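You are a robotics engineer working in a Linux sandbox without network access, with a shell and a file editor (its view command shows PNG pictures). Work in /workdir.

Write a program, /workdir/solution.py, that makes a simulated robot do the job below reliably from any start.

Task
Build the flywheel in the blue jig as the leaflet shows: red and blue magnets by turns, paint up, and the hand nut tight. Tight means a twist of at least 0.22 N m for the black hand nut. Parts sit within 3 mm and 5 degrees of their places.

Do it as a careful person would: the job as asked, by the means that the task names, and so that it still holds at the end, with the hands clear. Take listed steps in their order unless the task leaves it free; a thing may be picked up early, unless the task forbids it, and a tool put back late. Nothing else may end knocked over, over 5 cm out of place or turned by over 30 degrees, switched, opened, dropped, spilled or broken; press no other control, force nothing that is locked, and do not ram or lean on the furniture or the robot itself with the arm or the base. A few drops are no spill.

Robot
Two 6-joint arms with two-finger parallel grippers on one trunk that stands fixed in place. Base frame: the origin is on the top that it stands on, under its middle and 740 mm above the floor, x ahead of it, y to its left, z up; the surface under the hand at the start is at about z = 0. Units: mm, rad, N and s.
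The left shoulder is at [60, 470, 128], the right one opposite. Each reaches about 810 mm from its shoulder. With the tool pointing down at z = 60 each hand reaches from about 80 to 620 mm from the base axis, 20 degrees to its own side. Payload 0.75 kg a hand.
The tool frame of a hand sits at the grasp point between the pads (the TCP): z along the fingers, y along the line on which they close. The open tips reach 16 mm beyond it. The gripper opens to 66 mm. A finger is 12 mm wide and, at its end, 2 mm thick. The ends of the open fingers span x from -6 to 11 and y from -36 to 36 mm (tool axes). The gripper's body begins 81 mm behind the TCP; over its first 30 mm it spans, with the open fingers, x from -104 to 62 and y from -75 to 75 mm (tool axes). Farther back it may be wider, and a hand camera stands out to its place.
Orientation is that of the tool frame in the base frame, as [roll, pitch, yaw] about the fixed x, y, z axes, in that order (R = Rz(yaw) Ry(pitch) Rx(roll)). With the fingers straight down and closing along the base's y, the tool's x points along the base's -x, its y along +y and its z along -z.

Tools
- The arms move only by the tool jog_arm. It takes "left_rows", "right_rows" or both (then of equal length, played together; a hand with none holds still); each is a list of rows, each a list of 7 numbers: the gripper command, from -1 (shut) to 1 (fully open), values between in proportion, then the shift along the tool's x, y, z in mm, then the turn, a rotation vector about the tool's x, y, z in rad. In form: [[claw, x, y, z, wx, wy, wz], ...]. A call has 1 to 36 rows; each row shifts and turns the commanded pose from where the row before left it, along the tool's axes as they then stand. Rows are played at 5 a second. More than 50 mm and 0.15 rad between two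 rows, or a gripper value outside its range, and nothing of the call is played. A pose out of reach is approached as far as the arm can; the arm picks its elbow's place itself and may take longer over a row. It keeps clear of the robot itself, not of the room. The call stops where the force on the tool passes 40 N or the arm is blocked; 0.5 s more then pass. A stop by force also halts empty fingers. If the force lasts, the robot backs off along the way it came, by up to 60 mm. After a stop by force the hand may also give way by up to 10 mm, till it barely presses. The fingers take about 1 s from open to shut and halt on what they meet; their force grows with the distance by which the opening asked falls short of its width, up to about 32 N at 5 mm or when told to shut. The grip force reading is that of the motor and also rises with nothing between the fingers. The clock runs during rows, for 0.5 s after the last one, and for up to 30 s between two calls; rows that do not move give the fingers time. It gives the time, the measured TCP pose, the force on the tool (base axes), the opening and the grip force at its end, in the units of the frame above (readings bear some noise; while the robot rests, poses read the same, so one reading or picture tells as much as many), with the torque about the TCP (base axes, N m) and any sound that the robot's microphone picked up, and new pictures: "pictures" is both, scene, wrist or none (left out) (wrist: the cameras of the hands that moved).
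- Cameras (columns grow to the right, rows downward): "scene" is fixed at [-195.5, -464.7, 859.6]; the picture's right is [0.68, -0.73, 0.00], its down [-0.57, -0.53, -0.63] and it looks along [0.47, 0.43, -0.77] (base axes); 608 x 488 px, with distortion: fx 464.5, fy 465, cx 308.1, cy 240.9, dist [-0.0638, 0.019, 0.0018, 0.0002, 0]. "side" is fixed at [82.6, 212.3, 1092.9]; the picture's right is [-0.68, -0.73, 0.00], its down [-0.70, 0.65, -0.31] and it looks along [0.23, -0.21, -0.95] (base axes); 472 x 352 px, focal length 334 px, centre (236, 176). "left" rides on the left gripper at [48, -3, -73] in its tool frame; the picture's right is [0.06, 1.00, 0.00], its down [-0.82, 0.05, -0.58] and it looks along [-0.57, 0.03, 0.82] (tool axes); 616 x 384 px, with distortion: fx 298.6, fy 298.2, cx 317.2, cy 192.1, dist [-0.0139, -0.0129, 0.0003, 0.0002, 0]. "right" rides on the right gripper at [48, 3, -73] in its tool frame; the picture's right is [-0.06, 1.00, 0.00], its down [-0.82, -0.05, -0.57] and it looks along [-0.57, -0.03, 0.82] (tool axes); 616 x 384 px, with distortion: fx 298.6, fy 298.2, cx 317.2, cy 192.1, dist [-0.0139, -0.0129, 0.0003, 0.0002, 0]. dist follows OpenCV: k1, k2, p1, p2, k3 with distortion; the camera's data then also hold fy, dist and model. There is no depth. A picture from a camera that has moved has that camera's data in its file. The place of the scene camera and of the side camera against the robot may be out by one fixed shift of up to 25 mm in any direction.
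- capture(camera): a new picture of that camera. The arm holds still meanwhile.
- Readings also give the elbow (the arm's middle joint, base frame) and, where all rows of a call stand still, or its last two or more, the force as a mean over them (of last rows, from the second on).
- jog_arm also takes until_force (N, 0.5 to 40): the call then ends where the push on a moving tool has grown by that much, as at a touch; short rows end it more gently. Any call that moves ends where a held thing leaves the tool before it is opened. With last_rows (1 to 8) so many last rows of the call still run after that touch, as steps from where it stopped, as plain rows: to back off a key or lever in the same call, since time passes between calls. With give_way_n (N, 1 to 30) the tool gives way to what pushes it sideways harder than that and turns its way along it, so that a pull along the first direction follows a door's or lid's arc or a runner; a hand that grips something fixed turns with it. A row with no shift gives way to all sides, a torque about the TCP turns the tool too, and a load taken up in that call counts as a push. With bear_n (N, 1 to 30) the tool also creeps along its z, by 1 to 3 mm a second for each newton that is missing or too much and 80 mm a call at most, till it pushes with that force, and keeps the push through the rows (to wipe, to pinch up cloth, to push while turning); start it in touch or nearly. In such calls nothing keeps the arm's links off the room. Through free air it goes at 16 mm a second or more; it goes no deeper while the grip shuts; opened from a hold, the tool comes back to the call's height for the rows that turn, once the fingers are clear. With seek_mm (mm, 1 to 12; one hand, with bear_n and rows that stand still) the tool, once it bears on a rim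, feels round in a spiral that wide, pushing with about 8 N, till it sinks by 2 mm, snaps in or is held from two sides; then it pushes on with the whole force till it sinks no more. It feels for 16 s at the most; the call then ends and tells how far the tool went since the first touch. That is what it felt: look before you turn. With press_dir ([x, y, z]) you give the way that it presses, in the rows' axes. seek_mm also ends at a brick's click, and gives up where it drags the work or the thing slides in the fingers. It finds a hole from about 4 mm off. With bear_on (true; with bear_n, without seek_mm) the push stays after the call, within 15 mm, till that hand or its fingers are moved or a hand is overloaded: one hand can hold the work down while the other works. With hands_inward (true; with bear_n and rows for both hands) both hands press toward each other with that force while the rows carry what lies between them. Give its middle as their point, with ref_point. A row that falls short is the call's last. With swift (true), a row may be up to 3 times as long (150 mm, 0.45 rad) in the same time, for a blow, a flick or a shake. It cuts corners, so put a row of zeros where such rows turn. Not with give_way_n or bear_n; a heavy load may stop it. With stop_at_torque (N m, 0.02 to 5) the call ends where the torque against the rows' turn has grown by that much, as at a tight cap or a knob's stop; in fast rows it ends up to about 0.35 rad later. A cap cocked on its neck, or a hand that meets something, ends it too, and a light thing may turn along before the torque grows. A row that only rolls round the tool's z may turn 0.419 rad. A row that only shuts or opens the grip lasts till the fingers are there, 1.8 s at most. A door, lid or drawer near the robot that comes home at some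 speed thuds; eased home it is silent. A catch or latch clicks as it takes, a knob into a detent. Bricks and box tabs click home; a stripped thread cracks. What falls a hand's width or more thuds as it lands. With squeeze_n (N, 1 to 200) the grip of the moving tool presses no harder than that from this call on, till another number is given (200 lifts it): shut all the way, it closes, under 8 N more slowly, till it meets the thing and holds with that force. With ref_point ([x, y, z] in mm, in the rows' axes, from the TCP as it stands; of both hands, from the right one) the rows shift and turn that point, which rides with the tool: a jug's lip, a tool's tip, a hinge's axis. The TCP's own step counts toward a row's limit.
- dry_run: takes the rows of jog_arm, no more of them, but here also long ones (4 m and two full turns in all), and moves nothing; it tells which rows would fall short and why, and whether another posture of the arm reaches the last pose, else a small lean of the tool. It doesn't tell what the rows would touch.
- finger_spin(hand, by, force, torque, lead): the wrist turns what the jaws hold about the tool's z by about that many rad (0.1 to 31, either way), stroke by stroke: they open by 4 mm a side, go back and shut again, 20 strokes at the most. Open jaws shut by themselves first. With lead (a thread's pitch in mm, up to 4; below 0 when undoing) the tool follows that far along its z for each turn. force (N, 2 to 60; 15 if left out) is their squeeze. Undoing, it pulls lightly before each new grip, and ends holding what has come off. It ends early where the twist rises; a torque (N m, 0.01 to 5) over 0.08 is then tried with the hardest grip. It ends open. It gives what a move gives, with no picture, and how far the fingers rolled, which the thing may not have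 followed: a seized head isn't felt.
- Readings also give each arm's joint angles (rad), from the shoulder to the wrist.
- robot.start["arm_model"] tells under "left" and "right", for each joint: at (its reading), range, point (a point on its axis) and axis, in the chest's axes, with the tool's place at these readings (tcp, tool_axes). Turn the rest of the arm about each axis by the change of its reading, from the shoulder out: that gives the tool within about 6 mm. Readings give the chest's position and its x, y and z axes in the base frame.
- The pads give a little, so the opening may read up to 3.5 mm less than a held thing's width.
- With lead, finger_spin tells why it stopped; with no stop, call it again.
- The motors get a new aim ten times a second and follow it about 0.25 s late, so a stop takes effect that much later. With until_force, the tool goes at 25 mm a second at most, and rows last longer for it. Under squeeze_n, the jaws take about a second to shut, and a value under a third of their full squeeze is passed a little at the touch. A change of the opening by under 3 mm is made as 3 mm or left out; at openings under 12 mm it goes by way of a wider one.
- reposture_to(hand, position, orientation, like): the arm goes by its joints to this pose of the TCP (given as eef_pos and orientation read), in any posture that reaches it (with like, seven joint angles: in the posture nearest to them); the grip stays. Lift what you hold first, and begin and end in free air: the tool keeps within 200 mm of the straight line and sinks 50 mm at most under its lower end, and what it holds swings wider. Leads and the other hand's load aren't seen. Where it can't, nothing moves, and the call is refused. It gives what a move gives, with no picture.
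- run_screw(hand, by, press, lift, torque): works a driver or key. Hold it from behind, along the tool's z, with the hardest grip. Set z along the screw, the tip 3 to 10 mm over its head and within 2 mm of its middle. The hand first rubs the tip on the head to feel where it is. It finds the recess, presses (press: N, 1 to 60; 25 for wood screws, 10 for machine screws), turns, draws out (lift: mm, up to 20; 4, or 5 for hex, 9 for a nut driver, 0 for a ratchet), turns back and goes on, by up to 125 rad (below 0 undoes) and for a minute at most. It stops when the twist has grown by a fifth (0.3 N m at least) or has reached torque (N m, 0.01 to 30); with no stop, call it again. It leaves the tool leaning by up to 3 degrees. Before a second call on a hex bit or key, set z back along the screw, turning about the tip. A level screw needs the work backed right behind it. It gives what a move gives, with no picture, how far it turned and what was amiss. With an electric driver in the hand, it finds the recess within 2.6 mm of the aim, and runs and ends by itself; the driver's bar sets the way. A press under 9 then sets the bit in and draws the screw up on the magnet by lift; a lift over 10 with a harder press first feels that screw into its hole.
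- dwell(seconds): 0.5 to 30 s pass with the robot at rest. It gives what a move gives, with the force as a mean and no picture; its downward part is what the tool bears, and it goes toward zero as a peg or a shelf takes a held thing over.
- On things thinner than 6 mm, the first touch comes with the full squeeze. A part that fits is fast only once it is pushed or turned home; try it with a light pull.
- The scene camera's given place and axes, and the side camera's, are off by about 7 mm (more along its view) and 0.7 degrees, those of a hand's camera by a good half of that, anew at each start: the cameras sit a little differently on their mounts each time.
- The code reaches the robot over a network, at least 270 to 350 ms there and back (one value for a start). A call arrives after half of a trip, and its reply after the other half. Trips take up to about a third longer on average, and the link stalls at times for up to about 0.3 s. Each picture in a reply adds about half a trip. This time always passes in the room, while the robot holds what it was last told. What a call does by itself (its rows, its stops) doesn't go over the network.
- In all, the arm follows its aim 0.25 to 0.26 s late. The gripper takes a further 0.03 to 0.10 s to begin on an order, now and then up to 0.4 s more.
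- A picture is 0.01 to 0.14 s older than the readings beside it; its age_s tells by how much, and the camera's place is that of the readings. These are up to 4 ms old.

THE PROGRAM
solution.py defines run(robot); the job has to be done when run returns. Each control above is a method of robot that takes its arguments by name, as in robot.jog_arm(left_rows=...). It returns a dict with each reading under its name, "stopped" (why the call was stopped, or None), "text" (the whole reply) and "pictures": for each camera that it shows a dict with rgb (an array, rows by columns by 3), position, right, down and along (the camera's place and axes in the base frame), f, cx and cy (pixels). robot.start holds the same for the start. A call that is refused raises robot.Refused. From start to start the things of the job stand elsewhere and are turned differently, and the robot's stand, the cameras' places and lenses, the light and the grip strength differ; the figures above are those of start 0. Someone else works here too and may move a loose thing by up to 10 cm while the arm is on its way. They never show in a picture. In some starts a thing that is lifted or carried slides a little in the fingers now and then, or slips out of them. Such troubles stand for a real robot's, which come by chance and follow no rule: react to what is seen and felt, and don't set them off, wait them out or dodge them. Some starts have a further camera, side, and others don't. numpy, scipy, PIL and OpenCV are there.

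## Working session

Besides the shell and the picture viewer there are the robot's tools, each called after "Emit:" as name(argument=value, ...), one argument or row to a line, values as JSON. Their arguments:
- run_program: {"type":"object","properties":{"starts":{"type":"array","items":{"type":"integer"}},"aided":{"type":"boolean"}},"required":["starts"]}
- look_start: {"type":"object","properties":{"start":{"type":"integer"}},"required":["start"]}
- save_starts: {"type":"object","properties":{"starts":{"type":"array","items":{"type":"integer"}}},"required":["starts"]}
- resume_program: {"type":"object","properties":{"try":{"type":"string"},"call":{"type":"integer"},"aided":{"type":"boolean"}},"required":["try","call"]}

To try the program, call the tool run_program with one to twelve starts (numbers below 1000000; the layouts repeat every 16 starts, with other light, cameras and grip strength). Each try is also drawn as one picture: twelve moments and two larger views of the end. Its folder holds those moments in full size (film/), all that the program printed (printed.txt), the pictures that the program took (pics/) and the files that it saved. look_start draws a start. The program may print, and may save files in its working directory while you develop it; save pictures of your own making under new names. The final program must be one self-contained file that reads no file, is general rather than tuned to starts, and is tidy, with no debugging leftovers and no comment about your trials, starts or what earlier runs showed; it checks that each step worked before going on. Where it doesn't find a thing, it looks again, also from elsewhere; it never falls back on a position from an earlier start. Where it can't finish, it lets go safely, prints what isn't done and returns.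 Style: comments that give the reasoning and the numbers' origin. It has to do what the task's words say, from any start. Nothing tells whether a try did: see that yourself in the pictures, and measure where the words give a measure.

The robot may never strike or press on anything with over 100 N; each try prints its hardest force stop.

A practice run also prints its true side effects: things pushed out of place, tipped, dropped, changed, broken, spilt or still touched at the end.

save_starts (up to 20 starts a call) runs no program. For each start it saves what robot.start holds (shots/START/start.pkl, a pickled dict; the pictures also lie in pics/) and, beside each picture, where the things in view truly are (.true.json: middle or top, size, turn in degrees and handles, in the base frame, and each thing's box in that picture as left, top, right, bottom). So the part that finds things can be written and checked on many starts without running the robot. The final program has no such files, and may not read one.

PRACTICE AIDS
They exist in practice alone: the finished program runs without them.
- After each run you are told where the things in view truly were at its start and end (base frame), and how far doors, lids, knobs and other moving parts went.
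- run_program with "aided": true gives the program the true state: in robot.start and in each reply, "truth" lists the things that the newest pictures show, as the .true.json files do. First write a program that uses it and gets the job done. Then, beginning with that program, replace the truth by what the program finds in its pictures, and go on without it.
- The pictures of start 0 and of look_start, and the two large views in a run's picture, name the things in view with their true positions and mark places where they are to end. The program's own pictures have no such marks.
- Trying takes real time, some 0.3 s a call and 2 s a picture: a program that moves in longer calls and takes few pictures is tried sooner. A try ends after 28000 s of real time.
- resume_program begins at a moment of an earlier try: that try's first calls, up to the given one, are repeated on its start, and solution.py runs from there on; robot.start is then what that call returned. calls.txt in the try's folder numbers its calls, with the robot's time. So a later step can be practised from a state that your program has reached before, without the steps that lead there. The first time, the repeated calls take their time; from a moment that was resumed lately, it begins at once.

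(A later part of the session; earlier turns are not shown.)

```bash
cd /workdir && cat src/b_shapes.py
```

```text
# ------------------------------------------------------------------ shapes
# All sizes were measured by fitting these models to close-ups from several sides.
# A part's origin is the middle of its underside, as it sits in the flywheel.

ANY_RADIUS = (0, 0, -1e4, 1e4)


def tube(r0, r1, z0, z1, x=0., y=0., cuts=()):
    """A solid is up to six planes (normal, offset) and a ring (middle, inner and outer radius)."""
    return [(0, 0, -1, -z0), (0, 0, 1, z1), *cuts], (x, y, r0 or -1e4, r1)


def block(x0, x1, y0, y1, z0, z1, place=np.eye(4)):
    normals = np.vstack([-np.eye(3), np.eye(3)]) @ place[:3, :3].T
    return np.c_[normals, np.array([-x0, -y0, -z0, x1, y1, z1]) + normals @ place[:3, 3]], ANY_RADIUS


def arc(r, z, x=0., y=0., span=(0, 2 * np.pi), step=3.):
    """Edges are rows of a point and the edge's direction there."""
    n = max(3, round(r * (span[1] - span[0]) / step))
    a = span[0] + (span[1] - span[0]) * (np.arange(n) + .5) / n
    return np.c_[x + r * np.cos(a), y + r * np.sin(a), np.full(n, z), -np.sin(a), np.cos(a), np.zeros(n)]


def line(a, b, step=3.):
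    a, b = np.array(a, float), np.array(b, float)
    n = max(2, round(norm(b - a) / step))
    return np.c_[a + np.outer((np.arange(n) + .5) / n, b - a), np.tile(unit(b - a), (n, 1))]


def rectangle(x0, x1, y0, y1, z, step=4.):
    corners = [(x0, y0, z), (x1, y0, z), (x1, y1, z), (x0, y1, z)]
    return np.vstack([line(corners[i - 1], corners[i], step) for i in range(4)])


def carried(M, edges):
    return np.c_[apply(M, edges[:, :3]), edges[:, 3:] @ M[:3, :3].T]


def repeated(edges, n, first=0.):
    return np.vstack([carried(rot(2, first + 2 * np.pi * k / n), edges) for k in range(n)])


class Shape:
    """Solids (for hiding and for collisions), sharp edges, barrels (r, z0, z1) whose outline
    depends on the eye, and spots of known colour on the surface."""

    def __init__(self, solids, edges=(), barrels=(), spots=None):
        self.planes = np.tile([0, 0, 1, 1e4], (len(solids), 6, 1))
        for planes, (given, _) in zip(self.planes, solids):
            planes[:len(given)] = np.array(given) / norm(np.array(given)[:, :3])[:, None]
        self.rings = np.array([ring for _, ring in solids], float)
        self.edges = np.vstack([np.zeros((0, 6)), *edges])
        self.barrels, self.spots = barrels, {c: np.array(p, float)[:, :3] for c, p in (spots or {}).items()}
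        points = self.edges[:, :3] if len(self.edges) else np.zeros((1, 3))
        self.corners, self.middle = points, (points.min(0) + points.max(0)) / 2
        self.radius = norm(points - self.middle).max() if len(self.edges) else np.inf

    @cached_property
    def bound(self):
        """The radius of a ball about the middle that holds all of it."""
        return max(self.radius, norm(self.corners - self.middle).max())

    def outline(self, eye):
        edges = [self.edges]
        for r, z0, z1 in self.barrels:
            half = np.arccos(min(r / (norm(eye[:2]) + 1e-9), 1))
            if half > .3:
                side = line((r, 0, z0), (r, 0, z1), max(1.2, r / 12))
                edges += [carried(rot(2, np.arctan2(eye[1], eye[0]) + a), side) for a in (-half, half)]
        return np.vstack(edges)

    def distance(self, points):
        """Lower bound on the distance to the shape; negative inside it."""
        flat = points.reshape(-1, 3)
        best = np.full(len(flat), np.inf)
        for planes, (x, y, r0, r1) in zip(self.planes, self.rings):
            d = (planes[:, :3] @ flat.T - planes[:, 3:]).max(0)
            r = np.hypot(flat[:, 0] - x, flat[:, 1] - y)
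            best = np.minimum(best, np.maximum(d, np.maximum(r - r1, r0 - r)))
        return best.reshape(points.shape[:-1])

    def hides(self, points, eye, skin=.12):
        """Whether the shape, less a skin so that it spares its own edges, lies between point and eye."""
        rays = eye - points
        room = self.planes[..., 3:] - skin - self.planes[..., :3] @ points.T
        rate = self.planes[..., :3] @ rays.T + 1e-9
        t = room / rate
        enter = np.maximum(np.where(rate < 0, t, 0).max(1), 0)
        leave = np.minimum(np.where(rate > 0, t, 1).min(1), 1)
        start = points[:, :2] - self.rings[:, None, :2]
        a, b, c = (rays[:, :2] ** 2).sum(-1) + 1e-9, (start * rays[:, :2]).sum(-1), (start ** 2).sum(-1)
        first, last, least = (np.sqrt(abs(a * t * t + 2 * b * t + c))
                              for t in (enter, leave, np.clip(-b / a, enter, leave)))
        return ((enter < leave) & (least < self.rings[:, 3:] - skin)
                & (np.maximum(first, last) > self.rings[:, 2:3] + skin)).any(0)


def rivet_holes(r, z):
    return repeated(arc(r, z, 27, step=1.8), 6, 30 * DEG)


PLATE_TOP, DISC_TOP, SHAFT_TOP, STUD_TOP = 16., 32., 59., 87.
JIG = Shape(
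    [block(-80, 80, -80, 80, 0, PLATE_TOP), tube(0, 59.1, 0, DISC_TOP), tube(0, 12.8, 0, DISC_TOP + 3),
     tube(0, 8.5, 0, SHAFT_TOP - 2), tube(0, 4, 0, STUD_TOP), block(-11.2, 0, -2, 2, 0, DISC_TOP + 21)],
    [rectangle(-79.9, 79.9, -79.9, 79.9, PLATE_TOP, 6), arc(59.1, DISC_TOP, step=4), rivet_holes(3.8, DISC_TOP)],
    spots={"blue": np.vstack([rectangle(-72, 72, -72, 72, PLATE_TOP, 24), repeated(arc(78, PLATE_TOP, span=(.6, 1), step=10), 4)])})
JIG.corners = np.vstack([JIG.corners, grid([-80, 80], [-80, 80], [0]), (0, 0, STUD_TOP)])

CUP = Shape(
    [tube(52.2, 55.5, 0, 32), tube(53.6, 55, 0, 34), tube(13.4, 55.5, 0, 4)],
    [arc(55.3, 33.3, step=5), arc(55.3, .5, step=6), arc(13.4, 4), rivet_holes(3.4, 4),
     repeated(arc(2.45, 4, 39.2, step=1), 2)],
    [(55.5, 3, 31)], {"brass": np.vstack([arc(20, 4, step=12), arc(46, 4, step=20), arc(55.5, 17, step=20)])})

HUB = Shape(
    [tube(8.83, 36, 0, 5), tube(8.83, 15.45, 0, 24)],
    [arc(36.2, 5, step=4), arc(36.2, 0, step=5), rivet_holes(3.3, 5), arc(15.45, 24),
     arc(8.83, 24, span=(-2.85, 2.85), step=2), line((-8.8, 2.4, 24), (-11.7, 2.4, 24), .7),
     line((-8.8, -2.4, 24), (-11.7, -2.4, 24), .7), line((-11.7, -2.2, 24), (-11.7, 2.2, 24), .7)],
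    [(15.45, 8, 23)], {"grey": np.vstack([arc(33, 5, step=14), arc(13.5, 24, step=10)])})

RIVET = Shape(
    [tube(0, 5.5, 17, 21.3), tube(0, 4.8, 17, 22), tube(0, 3, 2.5, 17), tube(0, 1.8, 0, 17)],
    [arc(4.8, 22, step=1.3), arc(5.5, 17, step=1.5), arc(1.8, 0, step=2)],
    [(5.5, 17.3, 21), (3, 3, 17)])

RIB = np.vstack([line((51.5, s, 3), (51.5, s, 21), 4) for s in (-2, 2)]
                + [line((45.5, s, 22), (51.5, s, 22), 1.6) for s in (-2, 2)] + [line((51.5, -1.6, 23), (51.5, 1.6, 23))])
CAGE = Shape(
    [tube(42.6, 44.6, 0, 26), tube(42.6, 51.5, 0, 1.5)]
    + [block(43, 51.5, -2, 2, 0, 22, rot(2, (22.5 + 45 * k) * DEG)) for k in range(8)],
    [arc(51.5, .7, step=5), arc(44.6, 25.5, step=5), arc(42.6, 0, step=5), repeated(RIB, 8, 22.5 * DEG)],
    spots={"green": np.vstack([arc(42.6, 13, step=16), arc(43.6, 26, step=16), repeated(arc(44.6, 13, span=(-.2, .2)), 8),
                               repeated(line((47, 0, 22), (50, 0, 22)), 8, 22.5 * DEG)])})

# A magnet is an arc of the ring that the eight make; its origin is the arc's middle and x points outward.
POCKET_RADIUS, MAGNET_ANGLE = 48.4, 18.55 * DEG


def magnet_shape(colour):
    a, x = MAGNET_ANGLE, -POCKET_RADIUS
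    inner, outer = POCKET_RADIUS - 3, POCKET_RADIUS + 3
    edges = [arc(r, z, x, span=(-a, a), step=2.5) for r in (inner, outer) for z in (0, 11, 24)]
    spots = {colour: [arc(POCKET_RADIUS, 24, x, span=(-.9 * a, .9 * a), step=4)], "black": []}
    for name, z in ((colour, 20), (colour, 15), ("black", 7), ("black", 3)):
        spots[name] += [arc(r, z, x, span=(-.9 * a, .9 * a), step=6) for r in (inner, outer)]
    spots["black"].append(arc(POCKET_RADIUS, 0, x, span=(-.9 * a, .9 * a), step=4))
    for end in (-a, a):
        face = [line((inner, 0, z), (outer, 0, z), 2) for z in (0, 11, 24)]
        face += [line((r, 0, 0), (r, 0, 24), 2.5) for r in (inner, outer)]
        edges.append(carried(shift(x) @ rot(2, end), np.vstack(face)))
    ends = [(-np.sin(a), s * np.cos(a), 0, POCKET_RADIUS * np.sin(a)) for s in (-1, 1)]
    return Shape([tube(inner, outer, 0, 24, x, cuts=ends)], edges, spots={c: np.vstack(p) for c, p in spots.items()})


LINER = Shape(
    [tube(40, 42, 0, 15), tube(40.4, 47.5, 14.5, 16)],
    [arc(47.5, 15.6, step=4), arc(40.4, 16, step=4), arc(40, 0, step=5), arc(41.6, 0, step=5)], [(42, 3, 13)])

BAR_END = np.arcsin(12 / 50.5)
BAR = Shape(
    [tube(4.4, 50.5, 0, 12, cuts=[(0, -1, 0, 12), (0, 1, 0, 12)])],
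    [arc(4.4, z, step=1.5) for z in (0, 12)]
    + [repeated(np.vstack([line((-49, 12, z), (49, 12, z), 4), arc(50.5, z, span=(-BAR_END, BAR_END), step=2)]), 2)
       for z in (0, 12)],
    spots={"orange": np.vstack([rectangle(-45, 45, -8, 8, z, 12) for z in (0, 12)] + [rectangle(-49, 49, -12, 12, 6, 12)])})

# The nut's knob is a disc with six lobes, the first along x, over a brass boss.
NUT_RADIUS = 18.3
NUT = Shape(
    [tube(4.3, 15, 8, 22), tube(4, 8.5, 0, 9)]
    + [block(10, NUT_RADIUS - .3, -4, 4, 8, 22, rot(2, 60 * k * DEG)) for k in range(6)],
    [arc(4.3, 22, step=2), arc(8.5, 0)]
    + [repeated(arc(NUT_RADIUS, z, span=(-13 * DEG, 13 * DEG), step=1.8), 6) for z in (8, 22)]
    + [repeated(arc(6.55, z, 21.55, span=(130 * DEG, 230 * DEG), step=2), 6, 30 * DEG) for z in (8, 22)],
    spots={"black": np.vstack([arc(8, 22, step=8), arc(13, 22, step=8), arc(13, 8, step=8),
                               repeated(line((NUT_RADIUS, 0, 11), (NUT_RADIUS, 0, 19), 4), 6)])})


def rack_shape(half_x, half_y, top, openings):
    """A tray with a flange at each end that is screwed down in its corners."""
    ends = half_x + 17.7
    shape = Shape([block(-half_x, half_x, -half_y, half_y, 0, top), block(-ends, ends, -half_y, half_y, 0, FLANGE_TOP)],
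                  [rectangle(-half_x, half_x, -half_y, half_y, top, 6), rectangle(-ends, ends, -half_y, half_y, FLANGE_TOP, 8),
                   *openings])
    shape.screws = np.c_[grid([9.5 - ends, ends - 9.5], [9 - half_y, half_y - 9]), np.full(4, FLANGE_TOP + 1)]
    return shape


FLANGE_TOP = 5.5
SLOTS, SOCKETS = grid([-63, -21, 21, 63], [-28, 28]), grid([-40, 0, 40], [-18, 18])
MAGNET_RACK = rack_shape(75, 52, 15, [rectangle(x - 4.5, x + 4.5, y - 17.1, y + 17.1, 15, 5) for x, y in SLOTS])
RIVET_RACK = rack_shape(52.1, 30, 15, [arc(3.2, 15, x, y, step=1.8) for x, y in SOCKETS])


def leaflet_shape(lean=30 * DEG, half=210., height=310.):
    """The board on its wedge; the origin is the middle of its foot, x points away from the reader.
    Its marks are the frame, the panels' lines and the dark blue jigs in the last two panels."""
    board = rot(1, lean)

    def strokes(*corners):
        return carried(board, np.vstack([line((0, *a), (0, *b), 7) for a, b in zip(corners, corners[1:])]))

    edges = [strokes((half, 185), (half, 0), (-half, 0), (-half, 185)), strokes((-5.4, 36), (-68.7, 13.4), (-96.5, 60)),
             strokes((-118, 11.4), (-186.7, 11.4), (-186.7, 80), (-118, 80), (-118, 11.4))]
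    edges += [strokes((y, 7), (y, 181)) for y in (-101, 0, 101)] + [strokes((-202, z), (202, z)) for z in (94, 181)]
    blue = np.vstack([grid([0], [-124, -181], [18, 31, 60, 74]), [(0, -20, 37), (0, -64, 22), (0, -78, 41), (0, -88, 57)]])
    wedge = [(0, 0, -1, 0), (0, 0, 1, height * np.cos(lean)), (1, 0, 0, 190), (0, 1, 0, half), (0, -1, 0, half),
             (-np.cos(lean), 0, np.sin(lean), 0)]
    shape = Shape([(wedge, ANY_RADIUS)], edges, spots={"blue": apply(board, blue)})
    shape.corners = np.vstack([apply(board, grid([0], [-half, half], [0, height])), grid([190], [-half, half], [0])])
    return shape


LEAFLET = leaflet_shape()

# Fingers, in the tool frame: where the pads end, and how the faces slope back from there.
TIP, PAD_NEAR, PAD_FAR, TIP_THICKNESS = 14.6, 9.1, -.9, 1.63
NEAR_SLOPE, FAR_SLOPE, OUTER_SLOPE, INNER_SLOPE = .197, .36, .457, .1
PAD_MIDDLE = (PAD_NEAR + PAD_FAR) / 2
FULL_OPENING = 66.


def finger_point(opening, side, near, outer, back):
    """A point `back` mm from the tip; `near` (the camera's side) and `outer` run from 0 to 1 across the blade."""
    x = near * (PAD_NEAR + NEAR_SLOPE * back) + (1 - near) * (PAD_FAR - FAR_SLOPE * back)
    y = outer * (TIP_THICKNESS + OUTER_SLOPE * back) + (1 - outer) * INNER_SLOPE * back
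    return np.stack([x, side * (opening / 2 - .12 + y), TIP - back], -1)


def finger_shape(opening):
    solids, edges, y = [], [], opening / 2 - .12
    for s in (-1, 1):
        solids.append(([(0, 0, 1, TIP), (0, 0, -1, 66), (1, 0, NEAR_SLOPE, PAD_NEAR + NEAR_SLOPE * TIP),
                        (-1, 0, FAR_SLOPE, FAR_SLOPE * TIP - PAD_FAR), (0, -s, -INNER_SLOPE, -y - INNER_SLOPE * TIP),
                        (0, s, OUTER_SLOPE, y + TIP_THICKNESS + OUTER_SLOPE * TIP)], ANY_RADIUS))
        solids.append(block(-40, 27.5, *sorted((s * (y + 5), s * (y + 60))), -66, -36))  # the finger's root
        edges += [line(finger_point(opening, s, 0, 0, 0), finger_point(opening, s, 1, 0, 0), 1),
                  line(finger_point(opening, s, 0, 0, 0), finger_point(opening, s, 0, 0, 45), 2),
                  line(finger_point(opening, s, 1, 1, 0), finger_point(opening, s, 1, 1, 35), 2)]
    return Shape(solids, edges)


def finger_hulls(opening):
    """Corners of convex bodies round what the camera sees of the fingers: a blade and a root each."""
    for side in (-1, 1):
        yield finger_point(opening, side, *grid([0, 1], [0, 1], [0, 66]).T)
        yield np.vstack([grid([-30, 27.5], side * (opening / 2 + np.array([8, 60])), [-55, -36]),
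                         [finger_point(opening, side, near, 1, 28) for near in (0, 1)]])


def hand_points(opening):
    """Points all over the hand, for collisions. The body's size is that of the robot's description."""
    backs = [0, 2.5, 5, 8, 12, 16, 21, 27, 34, 42, 52, 66]
    blades = finger_point(opening, *grid([-1, 1], [0, .33, .67, 1], [0, 1], backs).T)
    roots = grid([-40, -18, 5, 27.5], np.outer([-1, 1], opening / 2 + np.array([6, 24, 42])).ravel(), [-36, -58])
    body = grid(np.linspace(-104, 62, 8), np.linspace(-75, 75, 7), [-81, -115])
    housings = np.vstack([grid([-135, -80], [-25, 25], [-112, -150]), grid([35, 66], [-22, 22], [-62])])
    wrist = grid([-45, 0, 45], [-45, 0, 45], [-160, -200, -240])
    return np.vstack([blades, roots, body, housings, wrist])
```

```bash
cd /workdir && cat src/c_vision.py src/d_calibration.py
```

```text
# ------------------------------------------------------------------ vision

DIRECTIONS = 8
# Hue (degrees: middle, half width), least saturation, and brightness (least, most) relative to the table.
COLOURS = {"red": (0, 11, .5, .15, 9), "orange": (22, 11, .6, .2, 9), "brass": (47, 14, .35, .2, 9),
           "green": (140, 30, .3, .12, 9), "blue": (218, 22, .27, .14, 9),
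           "cream": (58, 25, .1, .6, 1.5), "black": (0, 360, -1, -1, .33), "grey": (0, 360, -1, .08, .72)}
# How far (px) from the model an edge is looked for, round by round.
FINE, COARSE = (2.5, 2, 1.5, 1.2, 1, .8, .8), (6, 5, 4, 3, 2.5, 2, 1.5, 1.2, 1, .8, .8)


def sample(image, uv):
    """The image's values at pixel positions of any shape, interpolated; 0 outside it."""
    flat = uv.reshape(-1, 2).astype(np.float32)
    rows = np.vstack([flat, np.zeros((256 - len(flat) % 256, 2), np.float32)]).reshape(-1, 256, 2)
    values = cv2.remap(image, rows, None, cv2.INTER_LINEAR).reshape(rows.shape[0] * 256, -1)
    return values[:len(flat)].reshape(uv.shape[:-1] + image.shape[2:])


def step_up(value, at, width):
    return np.clip((value - at) / width + .5, 0, 1)


class Picture:
    """One picture with its lens, and what is worked out from it. `pose` is the camera's, and
    `free` marks the pixels that the fingers don't cover."""

    def __init__(self, data):
        self.rgb = data["rgb"]
        self.focal = np.array([data["f"], data.get("fy", data["f"])], float)
        self.centre = np.array([data["cx"], data["cy"]], float)
        self.lens = np.array(data.get("dist", np.zeros(5)), float)
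        self.pose = shift(*data["position"])
        self.pose[:3, :3] = Rotation.from_matrix(np.array([data["right"], data["down"], data["along"]]).T).as_matrix()
        self.free = np.ones(self.rgb.shape[:2], np.uint8)
        self.maps = {}

    def forget(self):
        """Drops what is quickly worked out again, to save memory."""
        self.maps = {}
        for name in ("gradients", "hsv"):
            self.__dict__.pop(name, None)

    def pixels(self, points):
        """Where points given in the camera's frame show."""
        x = points[..., :2] / np.maximum(points[..., 2:], 1)
        r2, k = np.minimum((x * x).sum(-1, keepdims=True), 2.5), self.lens
        x = x * (1 + k[0] * r2 + k[1] * r2 * r2) + 2 * x[..., :1] * x[..., 1:] * k[[2, 3]] + (r2 + 2 * x * x) * k[[3, 2]]
        return x * self.focal + self.centre

    def project(self, points):
        return self.pixels(apply(inverse(self.pose), points))

    def rays(self, uv):
        """Lines of sight in the camera's frame, scaled to depth 1."""
        x = ((np.asarray(uv, float) - self.centre) / self.focal).reshape(-1, 1, 2)
        x = cv2.undistortPoints(x, np.eye(3), self.lens).reshape(np.shape(uv))
        return np.concatenate([x, np.ones(x.shape[:-1] + (1,))], -1)

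    def ground(self, uv, z):
        """Where the lines of sight through these pixels meet the height z."""
        rays = self.rays(uv) @ self.pose[:3, :3].T
        return self.pose[:3, 3] + rays * (z - self.pose[2, 3]) / np.minimum(rays[..., 2:], -1e-3)

    def inside(self, uv, border=3):
        return ((uv > border) & (uv < np.array(self.rgb.shape[1::-1]) - 1 - border)).all(-1)

    def sees(self, points):
        uv = self.project(points)
        return self.inside(uv) & (sample(self.free, uv) > 0)

    def cover(self, corners, mask=None, grow=2):
        """Clears the mask (by default `free`) over the convex body with these corners, given in the camera's frame."""
        corners = corners[corners[:, 2] > 8]
        if len(corners) > 2:
            hull = cv2.convexHull(np.clip(self.pixels(corners), -5e3, 5e3).round().astype(np.int32))
            cv2.fillConvexPoly(self.free if mask is None else mask, hull, 0)
            cv2.polylines(self.free if mask is None else mask, [hull], True, 0, 2 * grow + 1)

    @cached_property
    def gradients(self):
        """Colour gradients (x, y) at a fine and a coarse scale. Shadows and stains are as steep
        at both, true edges only at the fine one."""
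        image = self.rgb.astype(np.float32)
        blurred = [cv2.GaussianBlur(image, (0, 0), sigma) for sigma in (.6, 2.5)]
        return [[cv2.Sobel(b, -1, dx, 1 - dx, scale=1 / 8) for dx in (1, 0)] for b in blurred]

    @cached_property
    def faintest(self):
        """The gradient that counts as half an edge: a little over the grain of this camera."""
        grain = np.median(abs(self.gradients[0][0][::4, ::4] - self.gradients[1][0][::4, ::4]))
        return max(.7, 2.2 * grain)

    @cached_property
    def edge_maps(self):
        """For each direction of the normal, how surely (0 to 255) a sharp edge runs within a pixel."""
        strengths = []
        x, y = np.meshgrid(np.arange(-3., 4), np.arange(-3., 4))
        mean = np.full((1, 3), 1 / 3)
        for a in np.arange(DIRECTIONS) * np.pi / DIRECTIONS:
            c, s = np.cos(a), np.sin(a)
            along = np.exp(-(x * c + y * s) ** 2 / .4 - (y * c - x * s) ** 2 / 4).astype(np.float32)
            fine, coarse = (cv2.addWeighted(gx, c, gy, s, 0) for gx, gy in self.gradients)
            fine = cv2.filter2D(fine, -1, along / along.sum())
            strengths.append([cv2.sqrt(cv2.transform(g * g, mean)) for g in (fine, coarse)])
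        strongest = np.max([fine for fine, _ in strengths], 0) + 1e-3
        maps = []
        for fine, coarse in strengths:
            sharp = np.maximum(fine - coarse, 0) ** 2
            aligned = np.square(np.square(np.square(fine / strongest)))
            sure = 255 * aligned * sharp / (sharp + self.faintest ** 2)
            maps.append(cv2.GaussianBlur(cv2.dilate(sure, np.ones((3, 3))) * .6 + sure * .4, (0, 0), .6).astype(np.uint8))
        return np.array(maps)

    @cached_property
    def hsv(self):
        """Hue, saturation and brightness, with the table (the common pale colour) taken as white."""
        some = self.rgb[::6, ::6][self.free[::6, ::6] > 0].astype(np.float32)
        level = some.max(1)
        pale = some[(some.min(1) > .7 * level) & (level >= np.median(level))]
        white = np.median(pale, 0) if len(pale) > 30 else np.full(3, 170)
        return cv2.cvtColor(cv2.blur(self.rgb, (3, 3)).astype(np.float32) / white.astype(np.float32), cv2.COLOR_RGB2HSV)

    def colour(self, name):
        """How surely (0 to 255) each pixel has that colour."""
        if name not in self.maps:
            middle, half, least, darkest, brightest = COLOURS[name]
            hue, saturation, value = cv2.split(self.hsv)
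            sure = (step_up(-abs(wrapped(hue - middle, 360)), -half, 8) * step_up(saturation, least, .15)
                    * step_up(value, darkest, .08) * step_up(-value, -brightest, .15))
            if least < 0:  # the neutral tones; the colour of very dark pixels is mostly grain
                sure *= step_up(-saturation * value, -.13, .08)
            self.maps[name] = (255 * sure).astype(np.uint8)
        return self.maps[name]


class Sighting:
    """A rigid group of shapes in one picture.

    `camera` is the camera's pose in the frame in which poses are given (the table's, or the tool's
    for a held part). `members` are (shape, pose in the group) and `screens` (shape, pose) are things
    that may hide them. For a held part the fingers are among the screens, as some of it is in front."""

    def __init__(self, picture, camera, members, screens=(), held=False):
        self.picture, self.to_camera, self.eye = picture, inverse(camera), camera[:3, 3]
        self.members = [(members, np.eye(4))] if isinstance(members, Shape) else members
        self.screens, self.held = screens, held
        self.middle = apply(self.members[0][1], self.members[0][0].middle)
        self.radius = self.members[0][0].radius

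    def unhidden(self, pose, points):
        """Which of these points of the group show."""
        world = apply(pose, points)
        shown = np.ones(len(points), bool)
        for shape, place in [(s, pose @ p) for s, p in self.members] + list(self.screens):
            back = inverse(place)
            shown &= ~shape.hides(apply(back, world), apply(back, self.eye))
        return shown

    def edges(self, pose):
        eye = apply(inverse(pose), self.eye)
        edges = np.vstack([carried(p, s.outline(apply(inverse(p), eye))) for s, p in self.members])
        end_on = abs((unit(eye - edges[:, :3]) * edges[:, 3:]).sum(1)) > .97
        return edges[self.unhidden(pose, edges[:, :3]) & ~end_on]

    def spots(self, pose):
        found = []
        for shape, place in self.members:
            for colour, points in shape.spots.items():
                points = apply(place, points)
                found.append((colour, points[self.unhidden(pose, points)]))
        return found

    def drawn(self, pose, edges):
        """Pixel positions and normals of edges."""
        M = self.to_camera @ pose
        uv = self.picture.pixels(apply(M, edges[:, :3]))
        along = unit(self.picture.pixels(apply(M, edges[:, :3] + .1 * edges[:, 3:])) - uv)
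        return uv, along[:, ::-1] * (-1, 1)

    def usable(self, uv):
        return self.picture.inside(uv) & (self.held | (sample(self.picture.free, uv) > 0))

    def slide(self, pose, reach):
        """Slides the group's image by up to `reach` mm. Returns the best likeness (0 to 1) and the pose for it."""
        picture, M = self.picture, self.to_camera @ pose
        middle = apply(M, self.middle)
        r = int(np.clip(reach * picture.focal[0] / max(middle[2], 30), 1, 90))
        stride = 1 + r // 24
        uv, normals = self.drawn(pose, self.edges(pose))
        bins = np.round(np.arctan2(normals[:, 1], normals[:, 0]) * DIRECTIONS / np.pi).astype(int) % DIRECTIONS
        edge_terms = [(picture.edge_maps[k], uv[bins == k]) for k in range(DIRECTIONS)]
        colour_terms = [(picture.colour(c), picture.pixels(apply(M, p))) for c, p in self.spots(pose)]
        likeness = self.mean_of(edge_terms, r, stride)
        if colour_terms:
            likeness = likeness * (.25 + .75 * self.mean_of(colour_terms, r, stride))
        row, column = np.unravel_index(likeness.argmax(), likeness.shape)
        ray = picture.rays(picture.pixels(middle) + stride * np.array([column, row]) - r)
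        # A held part keeps its distance from the camera, a resting one its height.
        level = UP if self.held else self.to_camera[:3, 2]
        move = ray * (middle @ level) / (ray @ level + 1e-9) - middle
        return likeness.max(), shift(*self.to_camera[:3, :3].T @ move) @ pose

    def mean_of(self, terms, r, stride):
        """For each shift, the mean of the maps under their points. A point that can't be seen counts
        as a little against, so that a mere corner that happens to fit doesn't win."""
        height, width = self.picture.free.shape
        steps = np.arange(-r, r + 1, stride)
        total, seen, count = np.zeros((2, len(steps), len(steps))), 0, 0
        total, seen = total
        for image, uv in terms:
            count += len(uv)
            if len(uv):
                u, v = (np.clip(uv[:, i], -999, 1999).round().astype(int)[:, None] + steps for i in (0, 1))
                ok = ((v >= 2) & (v < height - 2))[:, :, None] & ((u >= 2) & (u < width - 2))[:, None, :]
                index = np.clip(v, 0, height - 1)[:, :, None] * width + np.clip(u, 0, width - 1)[:, None, :]
                if not self.held:
                    ok &= self.picture.free.take(index) > 0
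                total += (image.take(index) * ok).sum(0) / 255
                seen += ok.sum(0)
        return total / (.75 * seen + .25 * count + 1)

    def search(self, poses, reach, keep=1):
        """The likeliest of the poses, each slid into place, as (likeness, pose), best first.
        The look of a thing changes as it slides, so the better ones are drawn anew and slid again."""
        found = sorted((self.slide(pose, reach) for pose in poses), key=lambda f: -f[0])
        if reach > 4:
            found = sorted((self.slide(pose, 3) for _, pose in found[:max(keep, 8)]), key=lambda f: -f[0])
        return found[:keep]

    def match(self, uv, normals, tolerance):
        """For each model point, the way along its normal to the likeliest edge, and its weight (0 to 1)."""
        steps = np.arange(-1, 1.01, 1 / round(5 * max(tolerance, 1))) * 2.5 * max(tolerance, 1)
        at = uv[:, None] + normals[:, None] * steps[:, None]
        along = normals[:, None, ::-1] * (-1.2, 1.2)

        def slope(gradient, points):
            return sample(gradient[0], points) * normals[:, None, :1] + sample(gradient[1], points) * normals[:, None, 1:]

        fine = norm(sum(slope(self.picture.gradients[0], at + k * along) for k in (-1, 0, 1))) / 3 ** 1.5
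        coarse = norm(slope(self.picture.gradients[1], at)) / 3 ** .5
        before, peak, after = fine[:, :-2], fine[:, 1:-1], fine[:, 2:]
        between = np.clip(.5 * (before - after) / np.minimum(before - 2 * peak + after, -1e-6), -1, 1)
        offsets = steps[1:-1] + between * (steps[1] - steps[0])
        sharp = np.maximum(peak - coarse[:, 1:-1], 0) ** 2
        weights = ((peak >= before) & (peak > after)) * np.exp(-.5 * (offsets / tolerance) ** 2)
        weights *= sharp / (sharp + (1.5 * self.picture.faintest) ** 2)
        best = np.arange(len(uv)), weights.argmax(1)
        return offsets[best], weights[best]

    def refine(self, pose, sigma, prior=None, tolerances=FINE):
        """Fits the edges, starting at `pose`, while `sigma` holds the group near `prior`."""
        prior = pose if prior is None else prior
        fit, edges = Fit(pose), None
        for i, tolerance in enumerate(tolerances):
            if i % 3 == 0:
                edges = self.edges(pose)
                shown = len(edges)
                edges = edges[self.usable(self.drawn(pose, edges)[0])]
            if len(edges) < 8:
                return Fit(pose)
            uv, normals = self.drawn(pose, edges)
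            offsets, weights = self.match(uv, normals, tolerance)
            points = apply(pose, edges[:, :3])
            moved = self.picture.pixels(apply(self.to_camera, points + .01 * np.eye(3)[:, None]))
            by_shift = ((moved - uv) * normals).sum(-1).T / .01
            J = np.c_[by_shift, np.cross(points - apply(pose, self.middle), by_shift)]
            # Neighbouring points share their errors, so each counts as good to no better than the tolerance.
            weighted = J.T * weights / tolerance ** 2
            information, pull = weighted @ J, weighted @ offsets
            step = np.linalg.solve(information + np.diag(sigma ** -2.),
                                   pull + difference(pose, prior, self.middle) / sigma ** 2)
            pose = nudged(pose, step, self.middle)
            fit = Fit(pose, weights.mean(), len(edges) / shown, information, pull - information @ step)
        return fit


class Fit:
    """A fitted pose; the share of the edges in view that were found (`support`), and the share of the
    edges that were in view (`seen`). `information` and `pull` keep what the picture alone says."""

    def __init__(self, pose, support=0., seen=0., information=None, pull=None):
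        self.pose, self.support, self.seen = pose, support, seen
        self.information, self.pull = information, pull


# ------------------------------------------------------------- calibration

class Calibration:
    """The arms' true geometry and the places of the fixed things, from all fits so far.

    Each arm has an offset in every joint, a sag in the three that bear weight, a nudge of its
    camera and a shift of its base. Each fixed thing has x, y and a turn."""

    OFFSETS, SAGS, CAMERA, BASE, SIZE = slice(0, 6), slice(6, 9), slice(9, 15), slice(15, 18), 18
    SAGGING = [1, 2, 4]
    # How large these may be: the tool is a few degrees off, mostly in the wrist; sags are per N m.
    SPREAD = np.r_[.015, .01, .012, .045, .03, .045, .0015, .004, .008, np.full(3, 5), np.full(3, .4 * DEG), 4, 4, 1]
    # What the model leaves unexplained in the place of a camera.
    LEFTOVER = spread(.5, .5, .15, .15)

    def __init__(self, mounts):
        self.nominal = mounts
        self.first = {hand: i * self.SIZE for i, hand in enumerate(mounts)}
        self.values, self.spreads = np.zeros(2 * self.SIZE), np.tile(self.SPREAD, 2)
        self.means = self.values.copy()
        self.covariance = np.diag(self.spreads ** 2)
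        self.records = []

    def arm(self, hand):
        return self.values[self.first[hand]:][:self.SIZE]

    def mount(self, hand):
        return nudged(self.nominal[hand], self.arm(hand)[self.CAMERA])

    def errors(self, hand, q):
        """True less read joint angles."""
        errors = np.zeros(q.shape) + self.arm(hand)[self.OFFSETS]
        errors[..., self.SAGGING] += self.arm(hand)[self.SAGS] * weight_torques(hand, q)[..., self.SAGGING]
        return errors

    def frames(self, hand, q):
        return shift(*self.arm(hand)[self.BASE]) @ joint_frames(hand, q + self.errors(hand, q))

    def tool(self, hand, q):
        """Where the tool truly is when the joints read q."""
        return self.frames(hand, q)[..., 5, :, :]

    def joints(self, hand, tool):
        """What the joints read when the tool truly is there."""
        q = solve_joints(hand, shift(*-self.arm(hand)[self.BASE]) @ tool)
        return q - self.errors(hand, q - self.errors(hand, q))

    def add_place(self, name, pose):
        self.first[name] = len(self.values)
        guess = [pose[0, 3], pose[1, 3], heading(pose)]
        self.values, self.means = np.r_[self.values, guess], np.r_[self.means, guess]
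        self.spreads = np.r_[self.spreads, 25, 25, 3 * DEG]
        self.covariance = block_diag(self.covariance, np.diag(self.spreads[-3:] ** 2))

    def fix(self, name):
        """Keeps a thing where it now is, so that later fits can't shift the frame that all else is noted in."""
        i = self.first[name] + np.arange(3)
        self.means[i], self.spreads[i] = self.values[i], (.01, .01, 1e-4)
        self.solve()

    def place(self, name):
        x, y, turn = self.values[self.first[name]:][:3]
        return shift(x, y) @ rot(2, turn)

    def add_fingers(self, hand, sighting, fit):
        """The fingers show where the camera sits on the tool. Their model is good to about 0.2 mm."""
        self.record(hand, None, sighting, fit, np.eye(4), np.diag(spread(.2, .2, .3, .3) ** 2))

    def add(self, hand, q, sighting, fit, truth):
        """`truth` is the name of a fixed thing, or the pose of a loose one of which only
        the height and the lean are known."""
        lever, ray = np.eye(6), apply(fit.pose, sighting.middle) - sighting.eye
        lever[:3, 3:] = np.cross(ray, np.eye(3))
        noise = lever @ np.diag(self.LEFTOVER ** 2) @ lever.T
        # Blur and shade make a thing look some 0.4 px larger or smaller, and so nearer or farther.
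        noise[:3, :3] += np.outer(ray, ray) * (.4 * norm(ray) / sighting.picture.focal[0] / sighting.radius) ** 2
        if not isinstance(truth, str):
            noise += np.diag(spread(100, .2, .1, 60) ** 2)
        self.record(hand, q, sighting, fit, truth, noise)

    def record(self, hand, q, sighting, fit, truth, noise):
        softened = np.linalg.inv(np.eye(6) + fit.information @ noise)
        information = softened @ fit.information
        aim = np.linalg.solve(information + 1e-6 * np.eye(6), softened @ fit.pull)
        self.records.append((hand, q, sighting.to_camera @ fit.pose, sighting.middle, truth, information, aim))

    def effects(self, hand, q, point, name=None):
        """The camera's pose, and how each value moves something seen at `point` (in the camera's
        frame) against the fixed thing of that name. With q None, all is in the tool's frame."""
        effects = np.zeros((len(self.values), 6))
        J, frames = effects[self.first[hand]:][:self.SIZE], None if q is None else self.frames(hand, q)
        tool = np.eye(4) if q is None else frames[5]
        camera = tool @ self.mount(hand)
        point, axes = apply(camera, point), tool[:3, :3].T
        J[self.CAMERA] = np.block([[axes, np.zeros((3, 3))], [np.cross(axes, point - camera[:3, 3]), axes]])
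        if q is not None:
            axes = joint_axes(frames)
            J[self.OFFSETS] = np.c_[np.cross(axes, point - frames[:, :3, 3]), axes]
            J[self.SAGS] = J[self.SAGGING] * weight_torques(hand, q)[self.SAGGING, None]
            J[self.BASE, :3] = np.eye(3)
        if name:
            effects[self.first[name] + np.arange(3), [0, 1, 5]] = -1
        return camera, effects.T

    def solve(self, rounds=1):
        """Gauss-Newton steps in which records that disagree with the rest count for less."""
        for _ in range(rounds):
            H = np.diag(self.spreads ** -2.)
            g = H @ (self.means - self.values)
            for hand, q, seen, middle, truth, information, aim in self.records:
                name = truth if isinstance(truth, str) else None
                camera, J = self.effects(hand, q, apply(seen, middle), name)
                miss = difference(camera @ seen, self.place(name) if name else truth, middle) - aim
                doubt = J @ self.covariance @ J.T
                surprise = miss @ np.linalg.solve(np.eye(6) + information @ doubt, information @ miss)
                weighted = J.T @ information / (1 + surprise / 20)
                H += weighted @ J
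                g += weighted @ miss
            self.covariance = np.linalg.inv(H)
            self.values = self.values + self.covariance @ g

    def doubt(self, hand, q, point, name=None):
        """Standard deviations of the pose of something seen at `point` in the camera's frame."""
        J = self.effects(hand, q, point, name)[1]
        return np.sqrt(np.diag(J @ self.covariance @ J.T))
```

```bash
cd /workdir && cat src/f_parts.py src/g_bench.py
```

```text
# ------------------------------------------------------------------- parts

def turns(n, period=2 * np.pi):
    return rot(2, np.arange(n) * period / n)


@dataclass
class Hold:
    """A way to grip: the point between the pads and the closing line's azimuths, in the part's frame;
    the width there, and how far below that point the tips reach."""
    point: tuple
    width: float
    dip: float
    azimuths: tuple = (0, 180)
    round_axis: bool = False  # the point goes round with the azimuth
    seats: bool = True  # the part can be set in with this hold
    cost: float = 0.
    spins: bool = False  # the part has to sit on the tool's own axis


@dataclass(eq=False)
class Kind:
    """A sort of part. The heights are those over its seat."""
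    name: str
    shape: Shape
    tint: str  # the colour to search for, if it has one
    symmetry: int  # how many turns make it look and fit the same
    holds: list
    weight: float  # N, from the arm's droop
    hover: float  # the part and the fingers are clear of everything
    entry: float  # it meets its tight fit
    drop: float = 0.  # it is let go
    tumbled: tuple = ()  # the ways it can lie, other than upright

    def looks(self, step, attitude=None):
        """Poses about the vertical through its middle that cover the ways it can look, `step` mm apart at its rim."""
        symmetry = self.symmetry if attitude is None else 1
        count = 1 if symmetry == ROUND else int(np.clip(2 * np.pi / symmetry * self.shape.radius / step, 3, 72))
        attitude = np.eye(4) if attitude is None else attitude
        lowest = apply(attitude, self.shape.corners)[:, 2].min()
        return turns(count, 2 * np.pi / symmetry) @ shift(*-apply(attitude, self.shape.middle)[:2], -lowest) @ attitude


ROUND, ALL_ROUND, NOTCHES = 24, range(0, 360, 15), range(30, 360, 60)


def wall_holds(radius, z, width, dip, azimuths=ALL_ROUND):
    """Holds on a ring's wall, with the camera on either side."""
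    return [Hold((radius * s, 0, z), width, dip, tuple(a + 90 - 90 * s for a in azimuths), round_axis=True) for s in (1, -1)]


def magnet_kind(colour):
    # The outer finger can't enter the cup, so a magnet is held by its top and falls the last half of its height.
    return Kind(colour + " magnet", magnet_shape(colour), colour, 1,
                [Hold((0, 0, 20.5), 6.2, 3.5), Hold((.3, 0, 14), 32.7, 5, (90, 270), seats=False, cost=1)],
                weight=.3, hover=42, entry=28.5, drop=13, tumbled=tuple(rot(1, np.array([90, -90, 180]) * DEG)))


KINDS = {kind.name: kind for kind in (
    Kind("cup", CUP, "brass", 2, wall_holds(53.85, 17, 3.3, 7), weight=4, hover=63, entry=12),
    Kind("cage", CAGE, "green", 8, wall_holds(43.6, 22, 2, 3.5, range(0, 360, 45)), weight=.2, hover=45, entry=30, drop=5),
    Kind("bar", BAR, "orange", 2, [Hold((x, 0, 7), 24, 4, (90, 270), cost=abs(x) / 15) for x in (0, -20, 20)],
         weight=1, hover=36, entry=23.5),
    magnet_kind("red"), magnet_kind("blue"),
    Kind("hub", HUB, "grey", 1, [Hold((0, 0, 16), 31, 6, ALL_ROUND)], weight=2, hover=60, entry=23),
    Kind("nut", NUT, "black", 6, [Hold((0, 0, 17), 34.5, 8, NOTCHES, spins=True), Hold((0, 0, 17), 34.5, 7, NOTCHES, seats=False)],
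         weight=.3, hover=25, entry=11.5, drop=10),
    Kind("liner", LINER, None, ROUND, wall_holds(43.75, 15.2, 7.4, 2.5), weight=.2, hover=32, entry=14.5, drop=4),
    Kind("rivet", RIVET, None, ROUND, [Hold((0, 0, 19.3), 11, 4.5, ALL_ROUND)], weight=0, hover=34, entry=17, drop=4,
         tumbled=tuple(rot(1, np.array([80, 180]) * DEG))))}


@dataclass(eq=False)
class Part:
    """`pose` is in the base frame for a loose part, in the jig's for a seated one, and in the tool's for a held one."""
    kind: Kind
    pose: np.ndarray
    likeness: float = 1.
    tries: int = 0
    seat: np.ndarray = None  # where the leaflet has it, once it is seated

    def middle(self):
        return apply(self.pose, self.kind.shape.middle)

    def corners(self):
        return apply(self.pose, self.kind.shape.corners)


@dataclass
class Step:
    """A step of the leaflet: a kind of part, its seats in the jig's frame, and the part that guides them."""
    name: str
    seats: np.ndarray
    guide: str = None


POCKETS = turns(8) @ shift(POCKET_RADIUS, 0, 37.5)
STEPS = [
    Step("cup", shift(z=[DISC_TOP])),
    Step("hub", shift(z=[36])),
    # Opposite holes come first, as two rivets then line up the rest.
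    Step("rivet", rot(2, np.array([90, 270, 30, 210, 150, 330]) * DEG) @ shift(27, 0, 24), "hub"),
    Step("cage", shift(z=[36]), "cup"),
    Step("red magnet", POCKETS[0::2], "cage"),
    Step("blue magnet", POCKETS[1::2], "cage"),
    Step("liner", shift(z=[47.5]), "cage"),
    Step("bar", shift(z=[63.5]) @ rot(2, 90 * DEG)),
    Step("nut", shift(z=[75.5]))]


# ------------------------------------------------------------------- bench

def post(radius, height):
    return Shape([tube(0, radius, 0, height)], [arc(radius, z, step=radius / 3) for z in (0, height)])


# The robot's own feet, and the pole in its middle.
ROBOT_PARTS = [(post(52, 110), np.eye(4)), (post(35, 500), np.eye(4))] + [
    (shape, shift(*at[:2])) for at in SHOULDER.values() for shape in (post(108, 14), post(72, 130))]
# The parts lie within this box round the jig. Beyond it are the wall and other people's benches.
AREA = np.array([[-330, -540], [390, 500]])
WALLS = Shape([block(415, 999, -999, 999, 0, 999), block(250, 999, -999, -640, 0, 400)])


def peaks(image, least):
    """Pixel positions of the local maxima over `least`, highest first."""
    rows, columns = np.nonzero((image >= cv2.dilate(image, np.ones((7, 7)))) & (image > least))
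    return np.c_[columns, rows][np.argsort(-image[rows, columns])]


def blobs(picture, evidence, radius, least=25):
    """Where the evidence gathers in patches the size of a thing with this radius (mm), on the table."""
    scale = picture.focal[0] / norm(picture.ground(picture.centre, 0) - picture.pose[:3, 3]).clip(120, 1200)
    step = int(1 + radius * scale / 12)
    small = cv2.resize(evidence, None, fx=1 / step, fy=1 / step, interpolation=cv2.INTER_AREA).astype(np.float32)
    return (peaks(cv2.GaussianBlur(small, (0, 0), .6 * radius * scale / step), least) + .5) * step - .5


class Bench:
    """Where everything is, as far as it has been seen."""

    def __init__(self, calibration):
        self.calibration = calibration
        self.fixtures = {}  # shapes by name; the calibration keeps their places
        self.leaflet = None
        self.loose, self.seated = [], []

    def jig(self):
        return self.calibration.place("jig")

    def assembly(self, but=None):
        return [(JIG, np.eye(4))] + [(part.kind.shape, part.pose) for part in self.seated if part is not but]

    def racks(self):
        return [(shape, self.calibration.place(name)) for name, shape in self.fixtures.items() if name != "jig"]

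    def furniture(self):
        """What never holds a part. Until the leaflet is found it is taken to stand as near as it can."""
        if "jig" not in self.fixtures:
            return ROBOT_PARTS
        return ROBOT_PARTS + [(LEAFLET, self.jig() @ shift(190) if self.leaflet is None else self.leaflet)]

    def obstacles(self, but=None):
        found = self.furniture() + self.racks() + [(p.kind.shape, p.pose) for p in self.loose if p is not but]
        if "jig" in self.fixtures:
            found += [(shape, self.jig() @ pose) for shape, pose in self.assembly(but) + [(WALLS, np.eye(4))]]
        return found

    def screens(self, point, but=None):
        """What may hide a thing at this point."""
        return [(shape, pose) for shape, pose in self.obstacles(but)
                if norm(apply(pose, shape.middle) - point) < shape.radius + 50 and shape is not WALLS]

    def hidden(self, points, eye, but=None):
        """Which of the points something hides from the eye."""
        hidden = np.zeros(len(points), bool)
        for shape, pose in self.obstacles(but):
            back = inverse(pose)
            hidden |= shape.hides(apply(back, points), apply(back, eye))
        return hidden

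    def holds(self, point):
        local = apply(inverse(self.jig()), point)[:2]
        return (AREA[0] < local).all() and (local < AREA[1]).all()

    def floors(self, point, margin=7):
        """The heights at which a part could stand near this point. The racks' slots are as deep as their flanges are high."""
        outside = min((shape.distance(apply(inverse(pose), point) * (1, 1, 0) + UP) for shape, pose in self.racks()), default=99)
        within = any((abs(apply(inverse(pose), point)[:2]) < shape.corners[:, :2].max(0) - margin).all() for shape, pose in self.racks())
        return [0.] * (not within) + [FLANGE_TOP] * int(outside < margin)

    def sight(self, view, name, screens=()):
        """Fits a fixed thing, the jig with all that is in it, where the calibration expects it."""
        shape, pose = self.fixtures[name], self.calibration.place(name)
        sighting = view.update().sighting(self.assembly() if name == "jig" else shape, screens)
        doubt = 2 * view.doubt(apply(pose, shape.middle), name) + spread(1, .7, .2, .3)
        rough = doubt[2] > 5
        poses = [shift(z=h * doubt[2]) @ pose @ rot(2, a * doubt[5]) for h, a in grid(*[(-.7, 0, .7) if rough else [0]] * 2)]
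        fits = [sighting.refine(start, doubt, pose, COARSE if rough else FINE)
                for _, start in sighting.search(poses, 1.3 * norm(doubt[:2 + rough]), keep=2)]
        return sighting, max(fits, key=lambda fit: fit.support)

    def measure(self, view, name):
        """Takes a fixed thing into the calibration if it shows well in the view."""
        if view.update().share(self.fixtures[name], self.calibration.place(name)) < .4:
            return False
        sighting, fit = self.sight(view, name)
        log("  measure", name, view.hand, "%.2f %.2f" % (fit.support, fit.seen))  #DEV
        if fit.support < .6 or fit.seen < .4:
            return False
        self.calibration.add(view.hand, view.q, sighting, fit, name)
        self.calibration.solve(2)
        return True

    def spot_jig(self, picture):
        """The jig's pose in a picture from any camera, as (support, pose). Of the two ways
        round that it looks alike, it stands with its key toward the worker."""
        sighting, best = Sighting(picture, picture.pose, JIG), (0, None)
        for uv in blobs(picture, picture.colour("blue") * picture.free, 80)[:4]:
            point = picture.ground(uv, PLATE_TOP)
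            pose = sighting.search(shift(*point[:2]) @ rot(2, -np.pi / 2) @ turns(30, np.pi), 80)[0][1]
            fit = sighting.refine(pose, spread(20, 20, 3, 4), tolerances=COARSE)
            if fit.seen > .55 and fit.support > best[0] and 100 < point[0] < 550 and abs(point[1]) < 400:
                best = fit.support, shift(*fit.pose[:2, 3]) @ rot(2, heading(fit.pose))
        picture.forget()
        return best

    def add_fixture(self, name, shape, pose):
        self.fixtures[name] = shape
        self.calibration.add_place(name, pose)

    def find_leaflet(self, views):
        """The leaflet stands somewhere behind the jig, facing the worker."""
        middle, found = self.jig() @ shift(220), []
        poses = [middle @ shift(0, y) @ rot(2, a * DEG) for y, a in grid([-70, 0, 70], range(-10, 11, 2))]
        for view in views:
            if view.update().share(LEAFLET, middle) > .3:
                sighting = view.sighting(LEAFLET)
                likeness, pose = sighting.search(poses, 60)[0]
                found.append((likeness, sighting.refine(pose, spread(10, 1, .3, 2), tolerances=COARSE).pose))
                view.picture.forget()
        likeness, pose = max(found, key=lambda f: f[0], default=(0, None))
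        if likeness > .3:
            self.leaflet = pose

    def find_rack(self, views, name, shape):
        """The racks are cream and screwed down square to the jig."""
        found = []
        for view in views:
            picture, sighting = view.update().picture, view.sighting(shape)
            for uv in blobs(picture, picture.colour("cream") * self.unexplained(view), shape.radius * .7, 15)[:3]:
                point = picture.ground(uv, 15)
                if self.holds(point) and all(rack.distance(apply(inverse(at), point)) > 10 for rack, at in self.racks()):
                    likeness, pose = sighting.search([shift(*point[:2]) @ rot(2, heading(self.jig()))], 60)[0]
                    fit = sighting.refine(pose, spread(3, 2, .5, 2))
                    found.append((likeness * fit.support * (fit.seen > .55), fit.pose))
            picture.forget()
        mark, pose = max(found, key=lambda f: f[0], default=(0, None))
        if mark > .3:
            self.add_fixture(name, shape, pose)

    def unexplained(self, view):
        """The pixels that show neither the fingers nor anything known."""
        picture, mask = view.picture, view.picture.free.copy()
        to_camera = inverse(picture.pose)
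        for shape, pose in self.furniture() + [(JIG, self.jig())] + [(p.kind.shape, p.pose) for p in self.loose]:
            picture.cover(apply(to_camera @ pose, shape.corners), mask, 3)
        for shape, pose in self.assembly()[1:]:
            picture.cover(apply(to_camera @ self.jig() @ pose, shape.corners), mask, 3)
        return mask

    def clutter(self, view):
        """How surely each pixel lies among edges of all directions that no rack accounts for."""
        picture, mask = view.picture, self.unexplained(view)
        for shape, pose in self.racks():
            sighting = view.sighting(shape)
            for screw in shape.screws:
                picture.cover(apply(sighting.to_camera @ pose, arc(4.5, screw[2], *screw[:2])[:, :3]), mask, 1)
            uv, normals = sighting.drawn(pose, sighting.edges(pose))
            for ends in (uv[:, None] + normals[:, None, ::-1] * [[-4, 4], [4, -4]])[picture.inside(uv)]:
                cv2.polylines(mask, [ends.round().astype(np.int32)], False, 0, 4)
        mask = cv2.erode(mask, np.ones((3, 3)))
        # Grain gives weak edges everywhere; only what stands out of it counts.
        pairs = [cv2.subtract(np.maximum(*picture.edge_maps[k:k + 2]), 70) * mask for k in range(0, DIRECTIONS, 2)]
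        near = np.sort([cv2.GaussianBlur(cv2.dilate(pair, np.ones((5, 5))), (0, 0), 3) for pair in pairs], 0)
        return (near[0] // 2 + near[1] // 2) * mask

    def hints(self, view, kind):
        """Places at which this view may show a part of the kind."""
        picture, shape = view.picture, kind.shape
        evidence = picture.colour(kind.tint) * self.unexplained(view) if kind.tint else self.clutter(view)
        radius = norm(shape.corners[:, :2]).max()
        points = [picture.ground(uv, shape.middle[2]) for uv in blobs(picture, evidence, radius, 8 if radius > 40 else 20)[:10]]
        return [p for p in points if self.holds(p) and norm(p - picture.pose[:3, 3]) < 520]

    def best_match(self, view, kind, point, reach, attitude=None, but=None):
        """The likeliest pose of the kind near the point, upright or in that attitude, as (likeness, pose)."""
        sighting = view.sighting(kind.shape, self.screens(point, but))
        poses = [shift(*point[:2], z) @ turn for z in self.floors(point) for turn in kind.looks(5, attitude)]
        return sighting.search(poses, reach)[0]

    def scan(self, views, kind, wanted, thorough=False):
        """Takes up to `wanted` more parts of the kind from these views into the list of loose ones. A find is
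        judged by all the views that have a free sight of it, since stains and shadows fit in few."""
        shape, found = kind.shape, []
        for view in views:
            for point in self.hints(view.update(), kind):
                found += [self.best_match(view, kind, point, .6 * shape.radius + 4, attitude) + (view,)
                          for attitude in (None, *kind.tumbled * thorough)]
            view.picture.forget()
        judged = []
        for likeness, pose, source in sorted(found, key=lambda f: -f[0]):
            point = apply(pose, shape.middle)
            if likeness < .12 or any(norm(part.middle() - point) < .6 * shape.radius + 4 for part in judged):
                continue
            screens, marks = self.screens(point), [.3]
            for view in views:
                sighting = view.sighting(shape, screens)
                near = norm(point - sighting.eye) < 520
                if view is source or near and view.share(shape, pose) > .9 and len(sighting.edges(pose)) > 15:
                    marks.append(sighting.slide(pose, 3 + 2 * norm((view.doubt(point) + source.doubt(point))[:3]))[0])
            judged.append(Part(kind, pose, (np.mean(marks) + likeness) / 2))
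        judged = [part for part in sorted(judged, key=lambda p: -p.likeness) if part.likeness > .22][:wanted]
        self.loose += judged
        for view in views:
            view.picture.forget()
        return judged
```

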